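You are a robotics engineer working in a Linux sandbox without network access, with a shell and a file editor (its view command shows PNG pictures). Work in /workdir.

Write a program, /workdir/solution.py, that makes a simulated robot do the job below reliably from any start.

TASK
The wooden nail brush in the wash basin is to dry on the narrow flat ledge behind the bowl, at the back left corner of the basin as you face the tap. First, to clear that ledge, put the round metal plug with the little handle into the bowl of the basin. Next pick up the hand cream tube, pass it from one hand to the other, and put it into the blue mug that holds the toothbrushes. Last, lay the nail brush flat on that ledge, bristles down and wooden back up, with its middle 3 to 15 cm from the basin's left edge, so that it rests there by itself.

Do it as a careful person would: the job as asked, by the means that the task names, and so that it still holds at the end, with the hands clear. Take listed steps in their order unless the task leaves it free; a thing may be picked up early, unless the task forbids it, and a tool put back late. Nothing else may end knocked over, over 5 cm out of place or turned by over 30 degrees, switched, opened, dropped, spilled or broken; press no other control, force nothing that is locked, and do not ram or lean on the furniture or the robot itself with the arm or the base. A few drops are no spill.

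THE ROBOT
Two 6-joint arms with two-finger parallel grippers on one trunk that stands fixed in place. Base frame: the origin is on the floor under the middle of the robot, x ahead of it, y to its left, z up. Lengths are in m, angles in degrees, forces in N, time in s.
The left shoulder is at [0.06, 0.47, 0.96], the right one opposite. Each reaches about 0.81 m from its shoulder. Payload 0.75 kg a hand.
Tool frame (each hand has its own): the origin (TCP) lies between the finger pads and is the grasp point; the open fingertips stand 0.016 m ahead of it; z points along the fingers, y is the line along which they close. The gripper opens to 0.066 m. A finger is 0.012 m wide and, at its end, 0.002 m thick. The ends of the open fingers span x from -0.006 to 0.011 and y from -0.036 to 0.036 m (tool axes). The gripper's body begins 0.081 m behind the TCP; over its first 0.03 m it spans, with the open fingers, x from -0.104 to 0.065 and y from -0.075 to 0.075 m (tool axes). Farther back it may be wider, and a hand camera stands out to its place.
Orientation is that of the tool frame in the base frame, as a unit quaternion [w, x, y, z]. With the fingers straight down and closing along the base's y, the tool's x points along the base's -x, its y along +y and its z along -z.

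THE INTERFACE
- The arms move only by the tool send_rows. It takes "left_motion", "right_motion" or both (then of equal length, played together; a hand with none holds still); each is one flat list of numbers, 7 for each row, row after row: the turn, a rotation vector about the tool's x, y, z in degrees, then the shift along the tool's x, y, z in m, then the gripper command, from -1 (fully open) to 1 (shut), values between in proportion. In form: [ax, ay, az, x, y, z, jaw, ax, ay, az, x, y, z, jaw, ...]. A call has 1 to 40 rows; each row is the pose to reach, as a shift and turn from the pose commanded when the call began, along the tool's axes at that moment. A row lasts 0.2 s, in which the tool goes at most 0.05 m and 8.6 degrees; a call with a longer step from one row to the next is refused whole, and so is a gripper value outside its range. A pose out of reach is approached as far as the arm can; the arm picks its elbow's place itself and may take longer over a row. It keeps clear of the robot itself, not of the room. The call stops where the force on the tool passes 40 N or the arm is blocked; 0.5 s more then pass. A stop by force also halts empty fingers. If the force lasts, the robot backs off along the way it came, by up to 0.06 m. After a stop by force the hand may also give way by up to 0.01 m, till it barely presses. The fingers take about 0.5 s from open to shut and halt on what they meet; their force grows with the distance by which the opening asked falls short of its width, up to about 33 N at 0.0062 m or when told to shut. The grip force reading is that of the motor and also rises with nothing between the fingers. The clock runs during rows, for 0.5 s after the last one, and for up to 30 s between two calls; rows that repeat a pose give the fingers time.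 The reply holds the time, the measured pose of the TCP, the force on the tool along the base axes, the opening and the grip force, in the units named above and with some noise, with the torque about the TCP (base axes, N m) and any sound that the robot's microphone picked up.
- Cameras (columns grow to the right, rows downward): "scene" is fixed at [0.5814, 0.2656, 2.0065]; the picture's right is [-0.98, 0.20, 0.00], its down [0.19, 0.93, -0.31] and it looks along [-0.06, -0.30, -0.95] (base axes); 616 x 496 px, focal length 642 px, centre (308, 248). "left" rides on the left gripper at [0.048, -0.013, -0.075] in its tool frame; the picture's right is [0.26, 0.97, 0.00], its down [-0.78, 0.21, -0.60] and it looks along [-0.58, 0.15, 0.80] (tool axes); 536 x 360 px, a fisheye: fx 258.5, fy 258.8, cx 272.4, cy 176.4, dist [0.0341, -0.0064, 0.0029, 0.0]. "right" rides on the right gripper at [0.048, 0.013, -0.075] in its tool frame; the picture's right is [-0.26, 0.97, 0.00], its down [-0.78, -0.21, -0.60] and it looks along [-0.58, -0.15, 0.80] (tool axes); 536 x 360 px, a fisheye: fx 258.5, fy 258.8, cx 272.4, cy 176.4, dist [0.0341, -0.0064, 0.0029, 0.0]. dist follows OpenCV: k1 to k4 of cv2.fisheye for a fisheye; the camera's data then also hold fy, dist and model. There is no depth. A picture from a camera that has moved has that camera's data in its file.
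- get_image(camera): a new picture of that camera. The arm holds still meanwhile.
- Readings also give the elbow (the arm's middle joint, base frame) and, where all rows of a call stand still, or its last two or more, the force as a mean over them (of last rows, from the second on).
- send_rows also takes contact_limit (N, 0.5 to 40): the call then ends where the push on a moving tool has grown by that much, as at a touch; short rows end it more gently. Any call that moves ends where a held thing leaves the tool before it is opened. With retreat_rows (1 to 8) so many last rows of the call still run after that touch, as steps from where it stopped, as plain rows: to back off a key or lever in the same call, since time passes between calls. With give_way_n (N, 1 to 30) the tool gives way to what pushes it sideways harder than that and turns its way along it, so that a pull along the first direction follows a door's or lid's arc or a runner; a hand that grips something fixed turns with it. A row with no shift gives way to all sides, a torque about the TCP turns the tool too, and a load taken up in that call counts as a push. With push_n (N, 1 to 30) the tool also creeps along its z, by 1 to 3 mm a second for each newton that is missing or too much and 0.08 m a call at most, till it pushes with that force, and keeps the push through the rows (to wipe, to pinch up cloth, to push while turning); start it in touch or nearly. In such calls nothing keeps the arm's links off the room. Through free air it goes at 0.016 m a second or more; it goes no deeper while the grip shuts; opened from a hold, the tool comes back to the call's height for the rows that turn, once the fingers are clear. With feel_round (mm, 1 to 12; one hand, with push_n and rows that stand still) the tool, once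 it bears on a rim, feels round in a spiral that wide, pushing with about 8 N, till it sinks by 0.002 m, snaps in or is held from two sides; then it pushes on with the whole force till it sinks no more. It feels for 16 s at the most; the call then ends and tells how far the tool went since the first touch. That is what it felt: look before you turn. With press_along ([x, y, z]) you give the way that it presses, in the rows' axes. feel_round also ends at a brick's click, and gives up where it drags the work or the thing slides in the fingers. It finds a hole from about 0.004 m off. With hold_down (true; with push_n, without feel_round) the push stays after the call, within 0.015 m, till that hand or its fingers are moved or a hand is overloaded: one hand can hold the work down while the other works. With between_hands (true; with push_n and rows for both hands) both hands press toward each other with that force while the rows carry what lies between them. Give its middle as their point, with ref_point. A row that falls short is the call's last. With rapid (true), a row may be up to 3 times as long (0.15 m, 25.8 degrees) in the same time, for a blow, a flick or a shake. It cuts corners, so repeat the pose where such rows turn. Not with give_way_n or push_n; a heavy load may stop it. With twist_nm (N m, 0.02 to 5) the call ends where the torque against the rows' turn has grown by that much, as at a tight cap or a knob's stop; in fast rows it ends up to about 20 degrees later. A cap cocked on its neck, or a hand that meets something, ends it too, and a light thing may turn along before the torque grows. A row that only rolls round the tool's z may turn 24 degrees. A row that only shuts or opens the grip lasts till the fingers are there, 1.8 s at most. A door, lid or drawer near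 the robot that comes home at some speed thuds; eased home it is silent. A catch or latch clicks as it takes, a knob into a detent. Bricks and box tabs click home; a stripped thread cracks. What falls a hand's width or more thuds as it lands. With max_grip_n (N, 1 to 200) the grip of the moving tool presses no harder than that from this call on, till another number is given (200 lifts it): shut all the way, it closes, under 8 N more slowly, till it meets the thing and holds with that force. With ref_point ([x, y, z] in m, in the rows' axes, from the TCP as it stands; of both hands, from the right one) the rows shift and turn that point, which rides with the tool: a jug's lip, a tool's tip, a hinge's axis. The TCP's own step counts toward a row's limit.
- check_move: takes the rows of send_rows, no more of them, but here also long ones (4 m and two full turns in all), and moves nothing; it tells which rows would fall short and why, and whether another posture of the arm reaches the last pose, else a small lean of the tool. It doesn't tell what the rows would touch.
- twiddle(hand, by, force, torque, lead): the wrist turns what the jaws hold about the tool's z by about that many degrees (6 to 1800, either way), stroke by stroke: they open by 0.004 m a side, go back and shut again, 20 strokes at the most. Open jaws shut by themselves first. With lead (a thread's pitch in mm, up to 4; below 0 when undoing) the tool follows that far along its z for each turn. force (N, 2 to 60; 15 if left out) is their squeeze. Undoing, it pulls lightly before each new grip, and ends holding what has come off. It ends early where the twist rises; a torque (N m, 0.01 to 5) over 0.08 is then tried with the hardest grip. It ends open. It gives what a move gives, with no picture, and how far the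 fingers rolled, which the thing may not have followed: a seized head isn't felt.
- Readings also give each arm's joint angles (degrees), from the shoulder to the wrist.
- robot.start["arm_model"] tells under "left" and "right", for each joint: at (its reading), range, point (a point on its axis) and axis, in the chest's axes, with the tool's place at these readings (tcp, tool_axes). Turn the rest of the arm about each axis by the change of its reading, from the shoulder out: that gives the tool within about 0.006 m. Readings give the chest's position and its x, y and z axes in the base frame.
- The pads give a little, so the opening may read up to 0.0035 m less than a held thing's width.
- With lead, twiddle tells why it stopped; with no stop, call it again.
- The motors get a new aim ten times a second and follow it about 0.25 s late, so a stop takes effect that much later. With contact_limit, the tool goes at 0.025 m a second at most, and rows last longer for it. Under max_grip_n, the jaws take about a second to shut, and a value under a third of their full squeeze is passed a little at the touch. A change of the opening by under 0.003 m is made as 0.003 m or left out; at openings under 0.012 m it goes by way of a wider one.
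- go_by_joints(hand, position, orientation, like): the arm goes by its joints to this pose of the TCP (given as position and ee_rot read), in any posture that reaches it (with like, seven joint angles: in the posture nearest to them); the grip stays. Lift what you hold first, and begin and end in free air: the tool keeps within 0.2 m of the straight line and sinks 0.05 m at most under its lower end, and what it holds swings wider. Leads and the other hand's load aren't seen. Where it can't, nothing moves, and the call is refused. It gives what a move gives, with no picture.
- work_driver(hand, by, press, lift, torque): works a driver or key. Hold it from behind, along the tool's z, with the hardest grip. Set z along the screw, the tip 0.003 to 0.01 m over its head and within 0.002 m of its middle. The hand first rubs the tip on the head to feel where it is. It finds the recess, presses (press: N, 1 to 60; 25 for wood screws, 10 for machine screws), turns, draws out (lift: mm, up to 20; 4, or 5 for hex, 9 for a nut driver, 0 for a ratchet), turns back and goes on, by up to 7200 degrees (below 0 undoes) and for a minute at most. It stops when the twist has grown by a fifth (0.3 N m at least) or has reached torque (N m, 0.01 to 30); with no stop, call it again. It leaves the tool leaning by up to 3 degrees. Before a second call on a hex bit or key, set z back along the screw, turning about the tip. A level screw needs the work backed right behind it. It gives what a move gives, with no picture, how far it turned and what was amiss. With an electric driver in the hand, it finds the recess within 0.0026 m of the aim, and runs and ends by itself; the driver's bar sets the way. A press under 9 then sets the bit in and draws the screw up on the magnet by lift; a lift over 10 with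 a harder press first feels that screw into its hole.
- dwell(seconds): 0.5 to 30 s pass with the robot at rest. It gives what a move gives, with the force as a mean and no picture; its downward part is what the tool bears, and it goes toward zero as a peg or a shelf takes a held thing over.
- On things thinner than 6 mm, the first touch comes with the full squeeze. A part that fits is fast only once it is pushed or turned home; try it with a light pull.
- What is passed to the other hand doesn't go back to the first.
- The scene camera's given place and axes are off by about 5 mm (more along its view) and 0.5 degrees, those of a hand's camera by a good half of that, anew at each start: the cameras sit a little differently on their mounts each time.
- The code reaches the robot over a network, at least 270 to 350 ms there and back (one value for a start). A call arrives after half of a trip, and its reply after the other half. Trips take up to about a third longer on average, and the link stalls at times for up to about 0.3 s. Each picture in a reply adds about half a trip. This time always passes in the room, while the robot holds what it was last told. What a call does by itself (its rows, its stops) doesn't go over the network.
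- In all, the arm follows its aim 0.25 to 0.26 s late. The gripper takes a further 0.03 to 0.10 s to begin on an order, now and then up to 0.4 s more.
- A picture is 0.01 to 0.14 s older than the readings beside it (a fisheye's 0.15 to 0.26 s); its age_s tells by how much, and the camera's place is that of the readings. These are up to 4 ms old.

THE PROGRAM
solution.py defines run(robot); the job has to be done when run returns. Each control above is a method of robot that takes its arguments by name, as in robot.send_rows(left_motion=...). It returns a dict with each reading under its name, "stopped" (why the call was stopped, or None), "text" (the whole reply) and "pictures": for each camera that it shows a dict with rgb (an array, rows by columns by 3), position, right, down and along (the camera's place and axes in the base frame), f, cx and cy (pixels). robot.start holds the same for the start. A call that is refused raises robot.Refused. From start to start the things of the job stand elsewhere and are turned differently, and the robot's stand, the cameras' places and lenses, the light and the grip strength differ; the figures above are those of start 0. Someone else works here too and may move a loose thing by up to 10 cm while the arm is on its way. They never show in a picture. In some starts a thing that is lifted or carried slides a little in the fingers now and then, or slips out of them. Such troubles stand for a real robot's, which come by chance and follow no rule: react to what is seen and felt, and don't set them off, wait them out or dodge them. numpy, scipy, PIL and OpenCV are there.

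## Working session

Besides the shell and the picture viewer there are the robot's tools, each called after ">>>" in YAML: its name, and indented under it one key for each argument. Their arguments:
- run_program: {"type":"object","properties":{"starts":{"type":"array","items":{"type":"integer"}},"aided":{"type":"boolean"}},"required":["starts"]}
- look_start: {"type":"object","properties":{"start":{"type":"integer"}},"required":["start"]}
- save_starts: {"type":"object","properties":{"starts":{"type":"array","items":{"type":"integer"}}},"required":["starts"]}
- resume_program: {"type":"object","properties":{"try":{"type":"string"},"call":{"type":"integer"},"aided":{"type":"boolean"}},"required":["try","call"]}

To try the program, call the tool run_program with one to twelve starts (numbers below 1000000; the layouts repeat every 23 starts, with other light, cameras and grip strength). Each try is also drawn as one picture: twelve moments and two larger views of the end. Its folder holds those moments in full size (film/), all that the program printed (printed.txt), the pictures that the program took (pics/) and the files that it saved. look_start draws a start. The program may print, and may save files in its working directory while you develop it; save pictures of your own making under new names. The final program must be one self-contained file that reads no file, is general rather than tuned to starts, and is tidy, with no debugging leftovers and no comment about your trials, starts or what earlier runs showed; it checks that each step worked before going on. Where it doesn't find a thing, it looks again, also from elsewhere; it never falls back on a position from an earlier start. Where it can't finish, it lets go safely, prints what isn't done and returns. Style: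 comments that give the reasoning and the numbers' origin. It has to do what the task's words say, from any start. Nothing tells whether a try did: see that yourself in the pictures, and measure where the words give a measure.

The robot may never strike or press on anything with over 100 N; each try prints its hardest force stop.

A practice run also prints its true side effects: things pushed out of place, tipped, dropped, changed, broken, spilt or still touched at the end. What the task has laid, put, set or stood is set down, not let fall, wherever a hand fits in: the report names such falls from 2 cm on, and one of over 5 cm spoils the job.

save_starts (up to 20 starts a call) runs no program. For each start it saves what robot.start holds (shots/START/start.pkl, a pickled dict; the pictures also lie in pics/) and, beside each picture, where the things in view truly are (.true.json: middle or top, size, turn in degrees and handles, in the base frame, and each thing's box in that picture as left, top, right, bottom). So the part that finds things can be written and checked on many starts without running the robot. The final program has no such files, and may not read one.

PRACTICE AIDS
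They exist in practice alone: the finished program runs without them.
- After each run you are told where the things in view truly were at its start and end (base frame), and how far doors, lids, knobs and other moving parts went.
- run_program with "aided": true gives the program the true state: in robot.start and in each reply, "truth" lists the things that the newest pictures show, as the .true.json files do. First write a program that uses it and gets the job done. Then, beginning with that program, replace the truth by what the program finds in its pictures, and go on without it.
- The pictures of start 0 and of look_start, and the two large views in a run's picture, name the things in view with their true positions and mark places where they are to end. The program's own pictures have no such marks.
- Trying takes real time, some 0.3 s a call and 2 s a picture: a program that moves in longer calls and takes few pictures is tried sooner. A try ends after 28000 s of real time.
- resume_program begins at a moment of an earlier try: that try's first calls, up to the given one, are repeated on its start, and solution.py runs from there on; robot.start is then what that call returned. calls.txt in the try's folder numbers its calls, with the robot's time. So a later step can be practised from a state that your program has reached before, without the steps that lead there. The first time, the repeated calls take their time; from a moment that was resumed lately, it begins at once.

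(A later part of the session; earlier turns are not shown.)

```bash
cd /workdir/dev; wc -l p*.py devwrap.py; cat devwrap.py; cat build.sh
```

```text
  130 p0_head.py
  186 p1_view.py
  103 p2_room.py
  244 p3_things.py
  254 p4_arm.py
  756 p5_job.py
   12 pk.py
   24 pool.py
   25 devwrap.py
 1734 total


# ---- dev only
import pickle as _pickle, traceback as _tb, sys as _sys
class Logged:
    def __init__(s, robot):
        s._r = robot; s.start = robot.start; s.Refused = robot.Refused; s.log = [('start', robot.start)]; s.job = None
    def __getattr__(s, n):
        def f(**k):
            names = []; fr = _sys._getframe(1)
            while fr: 
                names.append(fr.f_code.co_name); me = fr.f_locals.get('self')
                if isinstance(me, Job): s.job = me
                fr = fr.f_back
            tag = '/'.join(x for x in names[::-1] if x not in ('<module>', 'run', '_run', 'do', 'see_to', 'call', 'send', 'play_rows', 'look', '<genexpr>', '<lambda>', 'f', 'main'))
            j = s.job; state = j and dict(things={a: (b.p, b.R) for a, b in j.room.things.items()}, basin=(j.room.basin.p, j.room.basin.R), scene=j.scene_shift.copy(),
                arms={a.name: dict(mis=a.misreading, mount=j.cameras[a].mount_shift, load=a.load, hold=a.hold and (a.hold.p, a.hold.R)) for a in (j.left, j.right)})
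            r = getattr(s._r, n)(**k); r['args'] = (n, k); r['state'] = state; s.log.append((tag.split('_run_code/')[-1], r)); return r
        return f
_run = run
def run(robot):
    robot = Logged(robot)
    try: _run(robot)
    except Exception: print(_tb.format_exc()[-900:])
    finally: _pickle.dump(robot.log, open('log.pkl', 'wb'))
#!/bin/bash
cd /workdir/dev; cat p0_head.py p1_view.py p2_room.py p3_things.py p4_arm.py p5_job.py "$@" > ../solution.py; python -c "import ast;ast.parse(open('/workdir/solution.py').read())"; wc -l ../solution.py
```

```bash
cd /workdir/dev; cat p5_job.py
```

```text
# ---------------------------------------------------------------- planning and moving

PAD_MIDDLE = 0.003  # the pads lie this far along the tool's x
OUT_OF_REACH = 1000  # the cost of a pose that an arm cannot take
BLOCKED = 25  # the cost of one in which the hand would be some millimetres inside something
LOOK_FROM = 0.11  # from here a thing shows whole between the fingers


def grasps(height, headings, pitches, roll, depth=0.0, lean=0.0):
    """Tool poses in a thing's frame that have its axis at this height between the pads."""
    inset = np.multiply.outer(depth, UP) + [PAD_MIDDLE, 0, 0]
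    return Pose(height * UP, about_x(lean) @ hand_axes(headings, pitches, roll)) @ Pose(-inset)


def drawn_back(tool, distance):
    return tool + -distance * tool.z


class Worker:
    """Two arms that look for things, take them and set them down without touching anything else."""

    def __init__(self, robot):
        self.robot = robot
        self.left, self.right = Arm(robot, "left"), Arm(robot, "right")
        self.left.other, self.right.other = self.right, self.left
        self.room = Room(locate_basin(View(robot.start["pictures"]["scene"])))
        self.cameras = {arm: HandCamera(arm, self.room) for arm in (self.left, self.right)}
        self.scene_shift = np.zeros(3)
        self.laid = set()  # the things that were set down where they are; one that fell there is set down anew
        # Places at which something else may pass for a thing, as the drain does for the plug.
        self.decoys = [("plug", self.room.basin.at(BOWL_MIDDLE + [DRAIN, 0, 0]))]

    # ------------------------------------------------------------ getting about

    def costs(self, arm, way, opening=None, load=True):
        """How awkward each of many options is, and the posture in which it begins.

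        way lists the tool poses that an option passes; each of them holds all options."""
        best, first = np.full(len(way[0].p), np.inf), np.zeros((len(way[0].p), 6))
        for bent in arm.bends:
            postures = np.array([arm.posture(tools, bent) for tools in way])
            cost = arm.strain(postures).max(0)
            usable = cost < 4
            cost[~usable] += OUT_OF_REACH
            if usable.any():
                cost[usable] += arm.balls(postures[:, usable], opening, load).crowding(self.room).max(0)
            # Without this, the hand might roll right round to reach the same pose.
            cost += np.abs(postures[0] - arm.angles)[:, 3:].sum(-1) / (300 if len(arm.bends) > 1 else 1000)
            better = cost < best
            best[better], first[better] = cost[better], postures[0, better]
        for snag in arm.snags:
            apart = np.hypot(length(way[-1].p - snag.p) / 0.05, length(turn_of(way[-1].R @ snag.R.T)) / 12)
            best += 20 * np.exp(-apart ** 2)
        return best, first

    def travel(self, arm, posture):
        """Go to a posture by the clearest of a few routes."""
        def raised(angles, lift):
            return arm.posture(arm.forward(angles) + lift, np.sign(angles[4]))

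        lifts = [(0, 0, 0), (0, 0, 0.06), (-0.07, 0, 0.02), (-0.07, 0, 0.12)]
        routes = [[arm.angles, raised(arm.angles, first), raised(posture, last), posture]
                  for first in lifts for last in lifts]
        other = arm.other.balls(arm.other.angles)

        def cost(route):
            way = np.vstack([np.linspace(a, b, 12) for a, b in zip(route, route[1:])])
            balls = arm.balls(way)
            steps = length(np.diff(balls.places, axis=0)).mean(-1)
            close = balls.crowding(self.room, 0.015) + balls.crowding(other, 0.015)
            beyond = shortfall(np.minimum(way - LOWEST, HIGHEST - way), 3).sum(-1) + shortfall(way[:, 2], 38)
            return steps @ (1 + (close + beyond)[1:])

        route = min(routes, key=cost)
        arm.swing([b for a, b in zip(route, route[1:]) if np.abs(b - a).max() > 0.5])

    def travel_to(self, arm, tool):
        self.travel(arm, self.costs(arm, [tool[None]])[1][0])

    def park(self, arm):
        """Wait beside the basin's front, out of the other hand's and the scene camera's way."""
        if arm is self.left:
            place = Pose([0.36, 0.42, 1.03], hand_axes(-40, 35))
        else:
            place = Pose([0.33, -0.29, 1.06], hand_axes(85, 60, 180))
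        if length(place.p - arm.tool.p) > 0.03:
            self.travel_to(arm, place)

    # ------------------------------------------------------------ looking

    def overview(self, reply=None):
        view = View((reply or self.robot.get_image(camera="scene"))["pictures"]["scene"])
        view.camera += self.scene_shift
        return view

    def look(self, arm):
        return self.cameras[arm].look()

    def face(self, arm, point, distance=0.33, dip=40, heading=None):
        """Turn the open hand's camera on a point, looking down by about dip."""
        # Ten degrees off the tool's z, the camera sees past the fingertips.
        camera = np.array([0.048, -0.013 * arm.side, -0.075])
        sight = unit(np.array([-0.18, 0.08 * arm.side, 1]))
        headings, pitches = grid(np.arange(-180, 180, 10), np.arange(20, 86, 5))
        axes = hand_axes(headings, pitches, 0 if arm is self.left else 180)
        tools = Pose(point, axes) @ Pose(-camera - distance * sight)
        cost, postures = self.costs(arm, [tools], WIDE)
        cost += ((90 - angle_between(axes @ sight, -UP) - dip) / 10) ** 2
        if heading is not None:
            cost += (wrap(headings - heading) / 30) ** 2
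        rays = point - np.multiply.outer(np.linspace(0.07, distance, 14), axes @ sight)
        cost += (shortfall(self.room.distance(rays).min(0), 0.025) / 0.012) ** 2
        cost += arm.balls(postures, WIDE).crowding(arm.other.balls(arm.other.angles), 0.04)
        arm.jaw = WIDE
        self.travel(arm, postures[np.argmin(cost)])

    def lookouts(self):
        """Views of the basin: from above, then through the free hands from one place after another."""
        yield self.overview()
        left, right = self.left, self.right
        for arm, point, dip, heading in ((left, LEFT_LEDGE, 40, -10), (left, BOWL_MIDDLE + [0, 0.06, 0], 55, -40),
                                         (right, BOWL_MIDDLE - [0, 0.06, 0], 65, 40), (right, RIGHT_LEDGE, 45, 10),
                                         (left, LEFT_LEDGE, 50, -60), (left, BOWL_MIDDLE, 45, -90)):
            if not arm.load:
                if not arm.other.load:
                    self.park(arm.other)
                self.face(arm, self.room.basin.at(point), dip=dip, heading=heading)
                yield self.look(arm)

    def spot_anew(self, name, view, within=np.inf):
        """Search a view for a thing, so far round where it last was, and note where it is."""
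        spots = self.room.spots(name)
        if name in self.room.things:
            spots = spots[length((spots - self.room.things[name].p)[:, :2]) < within]
        thing = locate(name, view, spots, [place for taken_for, place in self.decoys if taken_for == name])
        if thing is not None:
            self.room.things[name] = thing
        return thing is not None

    def seek(self, name):
        if not any(self.spot_anew(name, view) for view in self.lookouts()):
            self.decoys = []  # it may be at one of these after all
            raise Trouble(f"the {name} is nowhere to be seen")

    def follow(self, name, view):
        """Bring a thing's pose up to date; False if the view does not show it."""
        thing, share = refit(name, view, self.room.things[name])
        if share < CONVINCING[name]:
            return self.spot_anew(name, view, within=0.13)  # someone may move it by 0.1
        self.room.things[name] = thing
        return True

    def rule_out(self, name):
        self.decoys.append((name, self.room.things.pop(name).at(MARKS[name] * UP)))

    def watch(self, arm, name):
        view = self.look(arm)
        if not self.follow(name, view):
            self.rule_out(name)
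            raise Trouble(f"the {name} is no longer where it was")
        if name == "plug" and "tube" in self.room.things:
            self.follow("tube", view)  # it stands right beside the hand's way, and tips easily
        return self.room.things[name]

    def survey(self):
        """Find everything. The scene camera's place is off by up to 2 cm, too much for fingertips
        that work near the wall, so the left hand's camera tells where the basin really is."""
        self.park(self.right)
        self.face(self.left, self.room.basin.at(LEFT_LEDGE), heading=-20)
        close = self.look(self.left)
        basin = fit(BASIN_LOOK, [close], self.room.basin, (0.008, 0.008, 0), 0)
        if borne_out(BASIN_LOOK, [close], basin) > 0.4:
            self.scene_shift += basin.p - self.room.basin.p
            self.room.basin = basin
        above = self.overview(self.robot.start)
        for name in LOOKS:
            # From above, the tube's band is all but hidden.
            views = (close, above) if name == "tube" else (above, close)
            if not any(self.spot_anew(name, view) for view in views):
                with reported(f"looking for the {name}"):
                    self.seek(name)

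    def check_hold(self, arm):
        """Measure how the load lies in the hand. It can slide and swing, but only between the pads."""
        views = [self.look(arm)]
        pads = arm.hold.inverse().p[2]
        thing = fit(LOOKS[arm.load], views, arm.tool @ arm.hold, (0.007, 0.002, 0.006), (3, 10, 3), pads, arm.tool.R)
        if borne_out(LOOKS[arm.load], views, thing) > 0.7 * CONVINCING[arm.load]:  # the fingers hide part of it
            arm.hold = arm.tool.inverse() @ thing

    # ------------------------------------------------------------ taking and setting down

    def chooser(self, arm, options, opening, dislike=0.0):
        """A choice among grasps (in the thing's frame) that sticks to the last one where it can."""
        def choose(thing, last):
            tools = thing @ options
            way = [drawn_back(tools, distance) for distance in (LOOK_FROM, 0.04, 0)]
            cost = self.costs(arm, way, opening)[0] + dislike
            if last is not None:
                cost = cost + np.minimum(length(turn_of(tools.R @ last.R.T)) / 3, 4)
            if cost.min() > OUT_OF_REACH:
                raise Trouble(f"the {arm.name} hand cannot get at it")
            return tools[np.argmin(cost)]
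        return choose

    def close_in(self, arm, name, watch, choose, opening):
        """Bring the open hand round a thing, looking anew at every step, as it may be moved meanwhile."""
        first = self.room.things[name]
        goal = choose(first, None)
        arm.jaw = WIDE
        self.travel_to(arm, drawn_back(goal, LOOK_FROM))
        leeway = np.array([0.003, 0.002, 0.004])  # the pads must meet the thing together
        for _ in range(14):
            thing = watch(arm, name)
            if abs(angle_between(thing.z, UP) - angle_between(first.z, UP)) > 30:
                raise Trouble(f"the {name} does not lie as it seemed to")
            goal = choose(thing, goal)
            miss = goal.inverse().at(arm.tool.p)
            behind, aside = -miss[2], np.hypot(*miss[:2])
            if aside > 0.025 or length(turn_of(goal.R @ arm.tool.R.T)) > 12:
                arm.move(drawn_back(arm.tool, max(LOOK_FROM - behind, 0)))
                arm.jaw = WIDE
                self.travel_to(arm, drawn_back(goal, LOOK_FROM))
                continue
            if (np.abs(miss) < leeway).all():
                return thing
            if behind < 0.01:
                leeway += 0.001  # the joints' friction may not let it get any nearer
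            if aside > 0.004 + 0.2 * behind and behind > 0.01:
                distance = behind
            else:
                distance = 0.05 if behind > 0.08 else 0.025 if behind > 0.04 else 0
            arm.jaw = opening
            arm.move(drawn_back(goal, distance), pace=0.01 if distance else 0.004,
                     within=0.002 + 0.08 * distance if distance else None)
        raise Trouble(f"the {arm.name} hand did not get round the {name}")

    def take(self, arm, name, choose, opening, widths, watch=None):
        """Grip a thing, which is between widths thick where it is gripped."""
        thing = self.close_in(arm, name, watch or self.watch, choose, opening)
        hold = arm.tool.inverse() @ thing
        arm.grip(0)
        if not widths[0] < arm.opening < widths[1]:
            shut = arm.opening
            arm.grip(opening)
            if shut < EMPTY:
                self.rule_out(name)
            raise Trouble(f"the {arm.name} hand shut to {shut:.3f} m, which is not the {name}")
        del self.room.things[name]
        self.laid.discard(name)
        # Shutting has drawn the thing's axis to the middle between the pads.
        between = hold.p - hold.z * (hold.p @ hold.z)
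        arm.load, arm.hold = name, hold + [0, -between[1], 0]

    def pick_up(self, arm, name, options, opening, widths, dislike=0.0):
        self.park(arm.other)
        self.take(arm, name, self.chooser(arm, options, opening, dislike), opening, widths)
        arm.move(arm.tool + 0.025 * UP, pace=0.008)
        self.check_hold(arm)

    def later_costs(self, arm, options, spots, dislike, opening):
        """For each grasp, how awkward it will be to set the thing down on the best of the spots."""
        some = np.random.default_rng(0).permutation(len(dislike))[:700]
        return np.array([(self.costs(arm, [spots[some] @ grasp], opening)[0] + dislike[some]).min() for grasp in options])

    def set_down(self, arm, spots, dislike, opening):
        """Lower the load onto the best of some spots, let go and draw the hand back."""
        name = arm.load
        for _ in range(3):
            planned = arm.hold
            cost, postures = self.costs(arm, [spots @ planned.inverse()], opening, load=False)
            best = np.argmin(cost + dislike)
            if cost[best] > BLOCKED:
                raise Trouble(f"the {arm.name} hand cannot set the {name} down as it holds it")
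            spot = spots[best]
            self.travel(arm, arm.posture((spot + 0.035 * UP) @ planned.inverse(), np.sign(postures[best, 4])))
            self.check_hold(arm)
            if length(turn_of(arm.hold.R @ planned.R.T)) < 8:  # else it has swung on the way
                break
        arm.move((spot + 0.012 * UP) @ arm.hold.inverse(), pace=0.008, within=0.004)
        arm.move(spot @ arm.hold.inverse(), pace=0.004, within=0.003)
        self.let_go(arm, opening)
        # A hand that lies flat in the bowl has to rise as it draws back.
        rises = np.array([0.01, 0.05, 0.09])
        away = drawn_back(arm.tool, LOOK_FROM) + np.outer(rises, UP)
        arm.move(away[np.argmin(self.costs(arm, [away])[0] + rises / 0.02)], pace=0.01)
        self.room.things[name] = spot
        self.laid.add(name)

    def spots(self, name, places, dislike, rests):
< truncated lines 293-460 >
...hift and swing are along the tube, across the pads and between them."""
        height = self.feel_tube(arm)
        guess = arm.tool @ arm.hold
        axes = np.c_[guess.z, arm.tool.y, np.cross(guess.z, arm.tool.y)]
        return fit(look, [view], guess, shift, swing, height, axes)

    def see_held_tube(self, arm):
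        """Where the other hand sees the tube that this one holds, by whichever end is not in the fingers."""
        view = self.look(arm.other)
        tube = self.fit_held_tube(arm, LOOKS["tube"], view, (0.006, 0.004, 0.005), (10, 12, 4))
        if borne_out([CRIMP if self.feel_tube(arm) < 0.08 else GREEN_BAND], [view], tube) < 0.35:
            raise Trouble(f"the tube is not where the {arm.name} hand should hold it")
        # The two arms disagree by some millimetres, so only the swing is taken over.
        pads = Pose(self.feel_tube(arm) * UP)
        arm.hold = Pose((arm.hold @ pads).p, arm.tool.R.T @ tube.R) @ pads.inverse()
        return tube

    def inspect_tube(self, arm):
        """Have the other hand look at the held tube from the side."""
        self.face(arm.other, (arm.tool @ arm.hold).at(0.06 * UP), 0.32, 20, heading_of(arm.tool.z) + 90 * arm.side)
        self.see_held_tube(arm)

    def offer_tube(self):
        """Bring the tube before the right hand. Returns where that hand sees it, and its grasp in the tube's frame."""
        left, right = self.left, self.right
        for _ in range(4):
            planned, grasp = self.plan_meeting(self.crimp_pitch())
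            self.travel(left, left.posture(planned @ left.hold.inverse(), 1))
            if self.feel_tube(left) > BELOW_CRIMP - 0.04:  # any nearer, and the two hands' fingers would meet
                print("The tube has slid so far that it leaves the right hand no room, and is gripped anew.")
                self.inspect_tube(left)
                self.set_down(left, *self.ledge_spots("tube", Pose()), 0.044)
                self.take_tube()
                continue
            right.jaw = WIDE
            self.travel_to(right, drawn_back(left.tool @ left.hold @ grasp, LOOK_FROM))
            tube = self.see_held_tube(left)
            if length(turn_of(tube.R @ planned.R.T)) < 15:  # else it has swung on the way
                return tube, grasp
        raise Trouble("the left hand did not get to hold the tube still")

    def pass_tube(self):
        left, right = self.left, self.right
        offered, grasp = self.offer_tube()

        def watch_crimp(arm, name):
            views = [self.look(arm)]
            tube = fit([CRIMP], views, offered, 0.004, 3, BELOW_CRIMP)
            if borne_out([CRIMP], views, tube) < 0.35:
                raise Trouble("the tube has shifted in the left hand")
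            return tube

        self.room.things["tube"] = offered
        try:
            self.take(right, "tube", lambda tube, last: tube @ grasp, 0.044, (0.004, 0.025), watch_crimp)
        finally:
            self.room.things.pop("tube", None)
        self.let_go(left, WIDE)
        self.passed = True
        left.move(drawn_back(left.tool, 0.08))
        right.grip(0)  # with the other hand gone, it settles between the pads
        self.check_hanging()

    def retake_tube(self):
        """Once passed on, the tube stays with the right hand, which needs it near its upper end."""
        if lies_upright(self.room.things["tube"]):
            options = grasps(BELOW_CRIMP, *grid((0, 180), np.arange(56, 85, 4)), 180)
            self.pick_up(self.right, "tube", options, 0.044, (0.004, 0.025))
        else:
            # Lying, it can only be pinched by its narrow sides, with the very fingertips.
            options = grasps(0.092, *grid((-90, 90), np.arange(56, 85, 4)), 180, -0.009)
            self.pick_up(self.right, "tube", options, 0.06, (0.03, 0.048))

    def plan_stowing(self, last=None):
        """Where the tube is to stand in the mug, and which way the wrist bends for that."""
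        cost, postures = self.mug_costs(self.right.hold)
        spots = self.mug_spots()
        if last is not None:
            cost += angle_between(spots.x, last.x) / 5 + 10 * (postures[:, 4] * self.right.angles[4] < 0)
        best = np.argmin(cost)
        if cost[best] > OUT_OF_REACH:
            raise Trouble("the right hand cannot get the tube into the mug as it holds it")
        return spots[best], np.sign(postures[best, 4])

    def check_hanging(self):
        """Measure how the tube hangs in the right hand. Returns that hand's view past it."""
        right = self.right
        view = self.look(right)
        tube = self.fit_held_tube(right, [PALE_BAND, CRIMP], view, (0.001, 0.002, 0.006), (3, 10, 3))
        if borne_out([PALE_BAND], [view], tube) > 0.2:
            right.hold, self.blind_at = right.tool.inverse() @ tube, 0
        elif abs(right.opening - self.blind_at) > 0.001:
            # When it has slid down, the fingers are so close together that they hide its band.
            self.blind_at = right.opening
            self.inspect_tube(right)
        return view.past((right.tool @ right.hold)(TUBE_SLICES))

    def aim_at_mug(self, spot):
        """Look at the tube and the mug, and plan anew."""
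        if not self.follow("mug", self.check_hanging()):
            raise Trouble("the mug is no longer where it was")
        return self.plan_stowing(spot)

    def stow_tube(self):
        right = self.right
        spot, bent = self.plan_stowing()
        # From here the whole mouth of the mug shows above the fingers.
        tool = spot @ right.hold.inverse()
        self.travel(right, right.posture(tool + (0.05 * UP - 0.11 * unit(tool.z * [1, 1, 0])), bent))
        spot, bent = self.aim_at_mug(spot)
        # The foot first keeps so far above the rim that a slide in the fingers does no harm. From
        # there, it shows between the fingers together with the rim.
        self.travel(right, right.posture((spot + (MUG_HEIGHT + 0.025) * UP) @ right.hold.inverse(), bent))
        for attempt in range(6):
            spot = self.aim_at_mug(spot)[0]
            tube = right.tool @ right.hold
            if attempt and length((tube.p - spot.p)[:2]) < 0.003 + 0.001 * attempt and angle_between(tube.z, UP) < 6:
                break
            right.move((spot + (MUG_HEIGHT + 0.008) * UP) @ right.hold.inverse(), pace=0.008, within=0.003)
        else:
            raise Trouble("the tube did not get over the mug")
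        tool = spot @ right.hold.inverse()
        # The fingers reach about 8 mm below their middle, and must not come down on the rim.
        right.move(tool + shortfall(tool.p[2], RIM_HEIGHT + MUG_HEIGHT + 0.012) * UP, pace=0.006, within=0.005)
        self.let_go(right, right.opening + 0.016)  # no wider, for the toothbrushes
        self.room.things["tube"] = spot
        right.move(drawn_back(right.tool, 0.09) + 0.02 * UP, pace=0.008)
        if not self.spot_in_mug(self.look(right)):
            raise Trouble("the tube does not show in the mug")

    def move_tube(self):
        if "mug" not in self.room.things:
            self.seek("mug")
        if not self.right.load:
            if self.passed:
                self.retake_tube()
            else:
                if not self.left.load:
                    self.take_tube()
                self.pass_tube()
        self.stow_tube()

    def spot_in_mug(self, view):
        """Search a view for the tube in the mug, where only its crimp shows, 2 cm above the rim."""
        standing = self.room.things["mug"] + MUG_FLOOR * UP
        for heading in range(0, 180, 45):
            guess = Pose(standing.p, about_z(heading))
            tube = fit([CRIMP], [view], guess, (0.014, 0.014, 0.004), (4, 4, 20), CRIMP.z)
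            miss = tube.at(CRIMP.z * UP) - standing.at(CRIMP.z * UP)
            if borne_out([CRIMP], [view], tube) > 0.35 and length(miss[:2]) < 0.042 and abs(miss[2]) < 0.015:
                self.room.things["tube"] = Pose(standing.p, tube.R)
                return True
        return False

    def spot_anew(self, name, view, within=np.inf):
        return super().spot_anew(name, view, within) or (name == "tube" and self.passed and self.spot_in_mug(view))

    def tube_is_in_mug(self):
        return self.passed and length(self.room.things["tube"].p - self.room.things["mug"].p) < 0.02

    # ------------------------------------------------------------ the brush

    def brush_tilt(self):
        """How far the brush has rolled about its length, to the nearest quarter turn."""
        brush = self.room.things["brush"]
        return 90 * round(np.arctan2(brush.y[2], brush.z[2]) / (np.pi / 2))

    def take_brush(self, spots, dislike):
        """Take the brush from above, however it lies, in a way that lets it be set down on one of the spots."""
        tilt = self.brush_tilt()
        ways = (0, 180), np.arange(15, 61, 5), (0, 0.022) if tilt else (0,)  # to turn it over, take it near its end

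        def options(heading, pitch, offset, depth=0.002, lean=0):
            tools = grasps(0.018 if tilt else BACK, heading, pitch, 0, depth, lean - tilt)
            return tools + np.outer(offset * np.cos(np.radians(heading)), [-1, 0, 0])

        later = self.later_costs(self.left, options(*grid(*ways)), spots, dislike, 0.054)
        # Near the bowl's side, the hand has to lean away from it and to grip less deeply. If no
        # grasp there suits the spots, any will do to fetch the brush to the middle.
        *rest, depth, lean = grid(*ways, (0.002, -0.004), np.arange(-30, 31, 10))
        later = np.repeat(np.minimum(later - later.min(), BLOCKED), len(lean) // len(later))
        self.pick_up(self.left, "brush", options(*rest, depth, lean), 0.054, (0.028, 0.044),
                     later + (lean / 10) ** 2 + (depth < 0))

    def tip_brush(self):
        """So near the floor, the hand cannot turn the brush the whole way, only so far that it tips the
        rest by itself: from its side onto its back, and from its back end over end onto its bristles."""
        if abs(self.brush_tilt()) == 90:
            spots = self.bowl_spots("brush", *(fallen("brush", height, 135) for height in (0.022, 0.03)))
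        else:
            # This is done on the ledge, where the hand can lie flat with its body over the bowl.
            # The brush would only stay up on its end if raised by over 60 degrees.
            spots = self.ledge_spots("brush", Pose(0.03 * UP, about_y(45)), Pose(0.038 * UP, about_y(50)))
        self.take_brush(*spots)
        self.set_down(self.left, *spots, 0.05)
        self.laid.discard("brush")
        self.face(self.left, self.room.things["brush"].p, 0.25, 50)
        if not self.spot_anew("brush", self.look(self.left), within=0.13):
            self.seek("brush")

    def move_brush(self):
        spots = self.ledge_spots("brush", Pose())
        if not self.left.load:
            if self.brush_tilt():
                self.tip_brush()
                return
            self.take_brush(*spots)
        self.set_down(self.left, *spots, 0.056)
        self.watch(self.left, "brush")

    def brush_is_on_ledge(self):
        """Flat and bristles down on the ledge, with a centimetre to spare each way."""
        brush = self.room.basin.inverse() @ self.room.things["brush"]
        x, y, z = brush.p
        return ("brush" in self.laid and angle_between(brush.z, UP) < 10 and abs(z) < 0.015
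                and LEDGE_EDGE + 0.02 < x < WALL - 0.02 and 0.04 < BASIN_HALF[1] - y < 0.14)

    # ------------------------------------------------------------ all of it

    def recover(self, name, afresh):
        """Get the hands clear, and find the thing again unless one of them still holds it.

        With afresh, a thing that is still held is left in the bowl, to be gripped anew."""
        for arm in (self.right, self.left):
            if not arm.load:
                self.draw_clear(arm)
        for arm in (self.right, self.left):
            if arm.load:
                self.lift_clear(arm)
                if arm.load == "tube":
                    with reported("inspecting the tube"):
                        self.inspect_tube(arm)
                if afresh:
                    self.leave_in_bowl(arm)
        if name not in (*self.room.things, self.left.load, self.right.load):
            self.seek(name)
        if name == "tube":
            self.spot_anew("mug", self.overview())

    def see_to(self, name, move, is_done):
        """Carry out a step and check it, trying again from wherever things then are."""
        troubled, stuck = name not in self.room.things, 0
        for _ in range(ATTEMPTS):
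            with reported(f"moving the {name}"):
                if troubled:
                    stuck = stuck + 1 if self.left.load or self.right.load else 0
                    self.recover(name, afresh=stuck > 1)
                troubled = True
                if name not in self.room.things or not is_done():
                    move()
                if is_done():
                    return True
                troubled = False
        return False

    def leave_in_bowl(self, arm):
        """Set the load down in the bowl, in whichever way it can rest there."""
        self.set_down(arm, *self.bowl_spots(arm.load, *RESTS[arm.load]), WIDE)

    def let_go_in_bowl(self, arm):
        """Get rid of the load by any means: failing all else, just above the bowl's floor."""
        with reported(f"leaving the {arm.load} in the bowl"):
            self.lift_clear(arm)
            self.leave_in_bowl(arm)
        if arm.load:
            low = self.room.basin.at(BOWL_MIDDLE + [0, 0.06 * arm.side, 0.11])
            self.travel_to(arm, Pose(low, hand_axes(-60 * arm.side, 30)))
            self.let_go(arm, WIDE)

    def clear_hands(self):
        """Leave both hands empty and away from everything."""
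        for arm in sorted((self.left, self.right), key=lambda arm: arm.load is not None):
            with reported(f"clearing the {arm.name} hand"):
                if arm.load:
                    self.let_go_in_bowl(arm)
                self.draw_clear(arm)

    def do(self):
        """Returns the steps that are not done."""
        self.survey()
        undone = []
        for name, move, is_done, place in (("plug", self.move_plug, self.plug_is_in_bowl, "in the bowl"),
                                           ("tube", self.move_tube, self.tube_is_in_mug, "in the mug"),
                                           ("brush", self.move_brush, self.brush_is_on_ledge, "flat on the ledge")):
            if not self.see_to(name, move, is_done):
                undone.append(f"the {name} is not {place}")
                self.clear_hands()
        self.clear_hands()
        return undone


def run(robot):
    try:
        undone = Job(robot).do()
    except Trouble as trouble:
        undone = [f"the job had to be broken off, as {trouble}"]
    print("Not done: " + "; ".join(undone) + "." if undone else "The job is done.")
```

```bash
cd /workdir/dev; sed -n 290,462p p5_job.py
```

```text
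        self.laid.add(name)

    def spots(self, name, places, dislike, rests):
        """A thing at some places in the basin's frame, turned every way and in any of some rests, and
        how much each of these spots is disliked. The first rest is liked best."""
        flips = (0,) if all(map(lies_upright, rests)) else (0, 180)
        place, rank, yaw, flip = grid(range(len(places)), range(len(rests)), range(-180, 180, 10), flips).astype(int)
        rests = Pose([rest.p for rest in rests], [rest.R for rest in rests])
        spots = Pose(places[place], about_z(yaw)) @ rests[rank] @ Pose(R=about_z(flip))
        body, radius = spots(LOAD_BALLS[name][:, :3]), LOAD_BALLS[name][:, 3].max()
        dislike = dislike(spots.p, body[..., 0].min(-1) - radius, body[..., 0].max(-1) + radius)
        for other, thing in self.room.things.items():
            # Room for a finger beside whatever lies there.
            gap = block_gap((thing.inverse() @ self.room.basin)(body), *BLOCKS[other][0]).min(-1) - radius
            dislike += (shortfall(gap, 0.03) / 0.01) ** 2
        liked = dislike < dislike.min() + 4
        return self.room.basin @ spots[liked], (dislike + 4 * rank)[liked]

    def bowl_spots(self, name, *rests):
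        def dislike(place, front, back):
            # Near the middle, along the bowl, and off the drain, whose round edge would be taken for the plug's.
            x, y, _ = (place - BOWL_MIDDLE).T
            return np.hypot(x, y) / 0.1 + (back - front) / 0.04 + (shortfall(np.hypot(x - DRAIN, y), 0.065) / 0.015) ** 2

        x, y = grid(np.arange(-0.06, 0.061, 0.02), np.arange(-0.12, 0.141, 0.02))
        return self.spots(name, BOWL_MIDDLE + np.c_[x, y, 0 * x], dislike, rests)

    def ledge_spots(self, name, *rests):
        def dislike(place, front, back):
            # The brush is to lie 3 to 15 cm from the left edge, so 9 cm leaves most room for error.
            tight = np.hypot(shortfall(front, LEDGE_EDGE + 0.01), shortfall(WALL - back, 0.03))
            return (tight / 0.015) ** 2 + ((BASIN_HALF[1] - place[:, 1] - 0.09) / 0.04) ** 2

        x, inset = grid((0.152, 0.158, 0.164), (0.07, 0.09, 0.11))
        return self.spots(name, np.c_[x, BASIN_HALF[1] - inset, 0 * x], dislike, rests)

    @staticmethod
    def let_go(arm, opening):
        arm.load = None
        arm.grip(opening)

    def lift_clear(self, arm):
        """Raise a load straight up from wherever it was stopped, till there is room round it."""
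        lifts = np.arange(0.02, 0.15, 0.01)
        tools = arm.tool + np.outer(lifts, UP)
        cost = arm.balls(arm.posture(tools, np.sign(arm.angles[4]))).crowding(self.room, 0.015) + lifts / 0.05
        arm.move(tools[np.argmin(cost)], pace=0.008)

    def draw_clear(self, arm):
        """Get an empty hand out from wherever it was stopped."""
        fingers = arm.tool([[0, side * arm.opening / 2, 0] for side in (-1, 1)])
        near = min(self.room.distance(fingers).min(), arm.other.balls(arm.other.angles).distance(fingers).min())
        if near < 0.04:
            arm.move(drawn_back(arm.tool, 0.08) + 0.01 * UP, pace=0.008)
        self.park(arm)


# ---------------------------------------------------------------- the job

MUG_HEIGHT, MUG_FLOOR = 0.105, 0.005
KNOB, BAND, BELOW_CRIMP, BACK = 0.021, 0.037, 0.105, 0.026  # the heights at which things are gripped
ATTEMPTS = 8


class Job(Worker):
    def __init__(self, robot):
        super().__init__(robot)
        self.passed = False
        self.blind_at = 0  # the opening at which the tube's band was last hidden from the right camera

    # ------------------------------------------------------------ the plug

    def move_plug(self):
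        arm = self.left
        if not arm.load:
            if lies_upright(self.room.things["plug"]):
                pitches = np.arange(25, 56, 5)
                later = self.later_costs(arm, grasps(KNOB, 0, pitches, 0, 0.004), *self.bowl_spots("plug", Pose()), 0.046)
                heading, pitch = grid(np.arange(-180, 180, 6), pitches)
                self.pick_up(arm, "plug", grasps(KNOB, heading, pitch, 0, 0.004), 0.046, (0.004, 0.022),
                             np.interp(pitch, pitches, later))
            else:
                # Tipped over, it has its knob underneath, so it is taken across its disc.
                options = grasps(0.002, *grid((-90, 90), np.arange(90, 171, 10), (0, 180)), -0.004)
                self.pick_up(arm, "plug", options, WIDE, (0.04, 0.052))
        by_knob = arm.opening < 0.03
        self.set_down(arm, *self.bowl_spots("plug", RESTS["plug"][0 if by_knob else 1]), 0.046 if by_knob else WIDE)
        self.watch(arm, "plug")

    def plug_is_in_bowl(self):
        return "plug" in self.laid and self.room.in_bowl(self.room.things["plug"].p)

    # ------------------------------------------------------------ the tube

    def take_tube(self):
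        """The left hand takes it low, by its band, which leaves the crimp for the right."""
        if lies_upright(self.room.things["tube"]):
            heading, pitch, depth = grid(np.arange(-180, 180, 5), np.arange(45, 71, 5), (0, 0.007))
        else:
            heading, pitch, depth = grid((-90, 90), np.arange(60, 121, 5), (-0.003,))
        # The other hand will come along the crimp. If that points across this hand, it has to come
        # askew to miss this one, the less so the flatter this one lies.
        across = shortfall(54 + 1.45 * (pitch - 55), np.abs(wrap(heading, 180))) / 15
        self.pick_up(self.left, "tube", grasps(BAND, heading, pitch, 0, depth), 0.052, (0.02, 0.04),
                     across ** 2 + depth / 0.01)

    def mug_spots(self):
        """The tube just over the mug's floor, on the side that the toothbrushes lean away from, at any turn."""
        place = self.room.things["mug"].p + [-0.006, 0.008, MUG_FLOOR + 0.006]
        return Pose(place, about_z(np.arange(-180, 180, 3)))

    def mug_costs(self, hold):
        tools = self.mug_spots() @ hold.inverse()
        return self.costs(self.right, [tools + height * UP for height in (0.13, 0.09, 0.045, 0)], 0.03, load=False)

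    def crimp_pitch(self):
        """How the right hand must hold the tube to get it upright into the mug."""
        pitches = np.arange(56, 85, 4)
        cost = [self.mug_costs(grasps(BELOW_CRIMP, 0, pitch, 180).inverse())[0].min() for pitch in pitches]
        return pitches[np.argmin(cost + ((pitches - 72) / 20) ** 2)]

    def plan_meeting(self, pitch):
        """Where the left hand offers the tube, and the right hand's grasp in the tube's frame."""
        left, right = self.left, self.right
        middle = self.room.basin.at(BOWL_MIDDLE)

        def layout(rows, end):
            grasp = grasps(BELOW_CRIMP, end + rows[:, 6], pitch, 180)
            tube = Pose(rows[:, :3], about_z(rows[:, 3] - end) @ about_x(rows[:, 4]) @ about_y(rows[:, 5]))
            return tube, grasp

        def score(rows, end):
            tube, grasp = layout(rows, end)
            giver = left.posture(tube @ left.hold.inverse(), 1)
            leaving = left.posture(drawn_back(tube @ left.hold.inverse(), 0.08), 1)
            taker = np.array([right.posture(drawn_back(tube @ grasp, distance), 1) for distance in (0, LOOK_FROM)])
            giving, taking = left.balls(giver), right.balls(taker[0], 0.044)
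            cost = (np.maximum(left.strain(giver), left.strain(leaving)) + right.strain(taker).max(0)
                    + giving.crowding(self.room, 0.025) + taking.crowding(self.room, 0.025)
                    + left.balls(giver, load=False).crowding(taking, 0.005))
            # Upright and low over the bowl, a tube that slips does no harm.
            astray = shortfall(FLOOR_HALF - 0.04, np.abs(tube.p - middle)[:, :2])
            cost += (length(astray) / 0.03) ** 2 + ((tube.p[:, 2] - RIM_HEIGHT) / 0.15) ** 2
            return -cost - (angle_between(tube.z, UP) / 25) ** 2 - (rows[:, 6] / 14) ** 2

        start, spread = [0.41, -0.03, 0.87, 90, 0, 0, 0], [0.03, 0.05, 0.03, 30, 12, 12, 12]
        found = {end: search(lambda rows: score(rows, end), start, spread, rounds=14) for end in (0, 180)}
        end = max(found, key=lambda end: found[end][1])
        tube, grasp = layout(found[end][0][None], end)
        return tube[0], grasp[0]

    def feel_tube(self, arm):
        """The height on the tube at which a hand holds it.

        A slide hardly shows to that hand's camera. But above its band the tube is a wedge, 1 mm thinner
        for every 3.2 mm up it, so pads that are closer together lie flat on it at a known height."""
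        tool = arm.hold.inverse()
        height = tool.at([PAD_MIDDLE, 0, 0])[2]
        if arm.opening < 0.026:
            before, height = height, 0.139 - 3.2 * arm.opening
            arm.hold = arm.hold @ Pose((before - height) * UP, about_z(wrap(heading_of(tool.y) - 90, 180)))
        return height

    def check_hold(self, arm):
        if arm.load == "tube":
            self.feel_tube(arm)
        else:
            super().check_hold(arm)

    def fit_held_tube(self, arm, look, view, shift, swing):
        """shift and swing are along the tube, across the pads and between them."""
        height = self.feel_tube(arm)
        guess = arm.tool @ arm.hold
```

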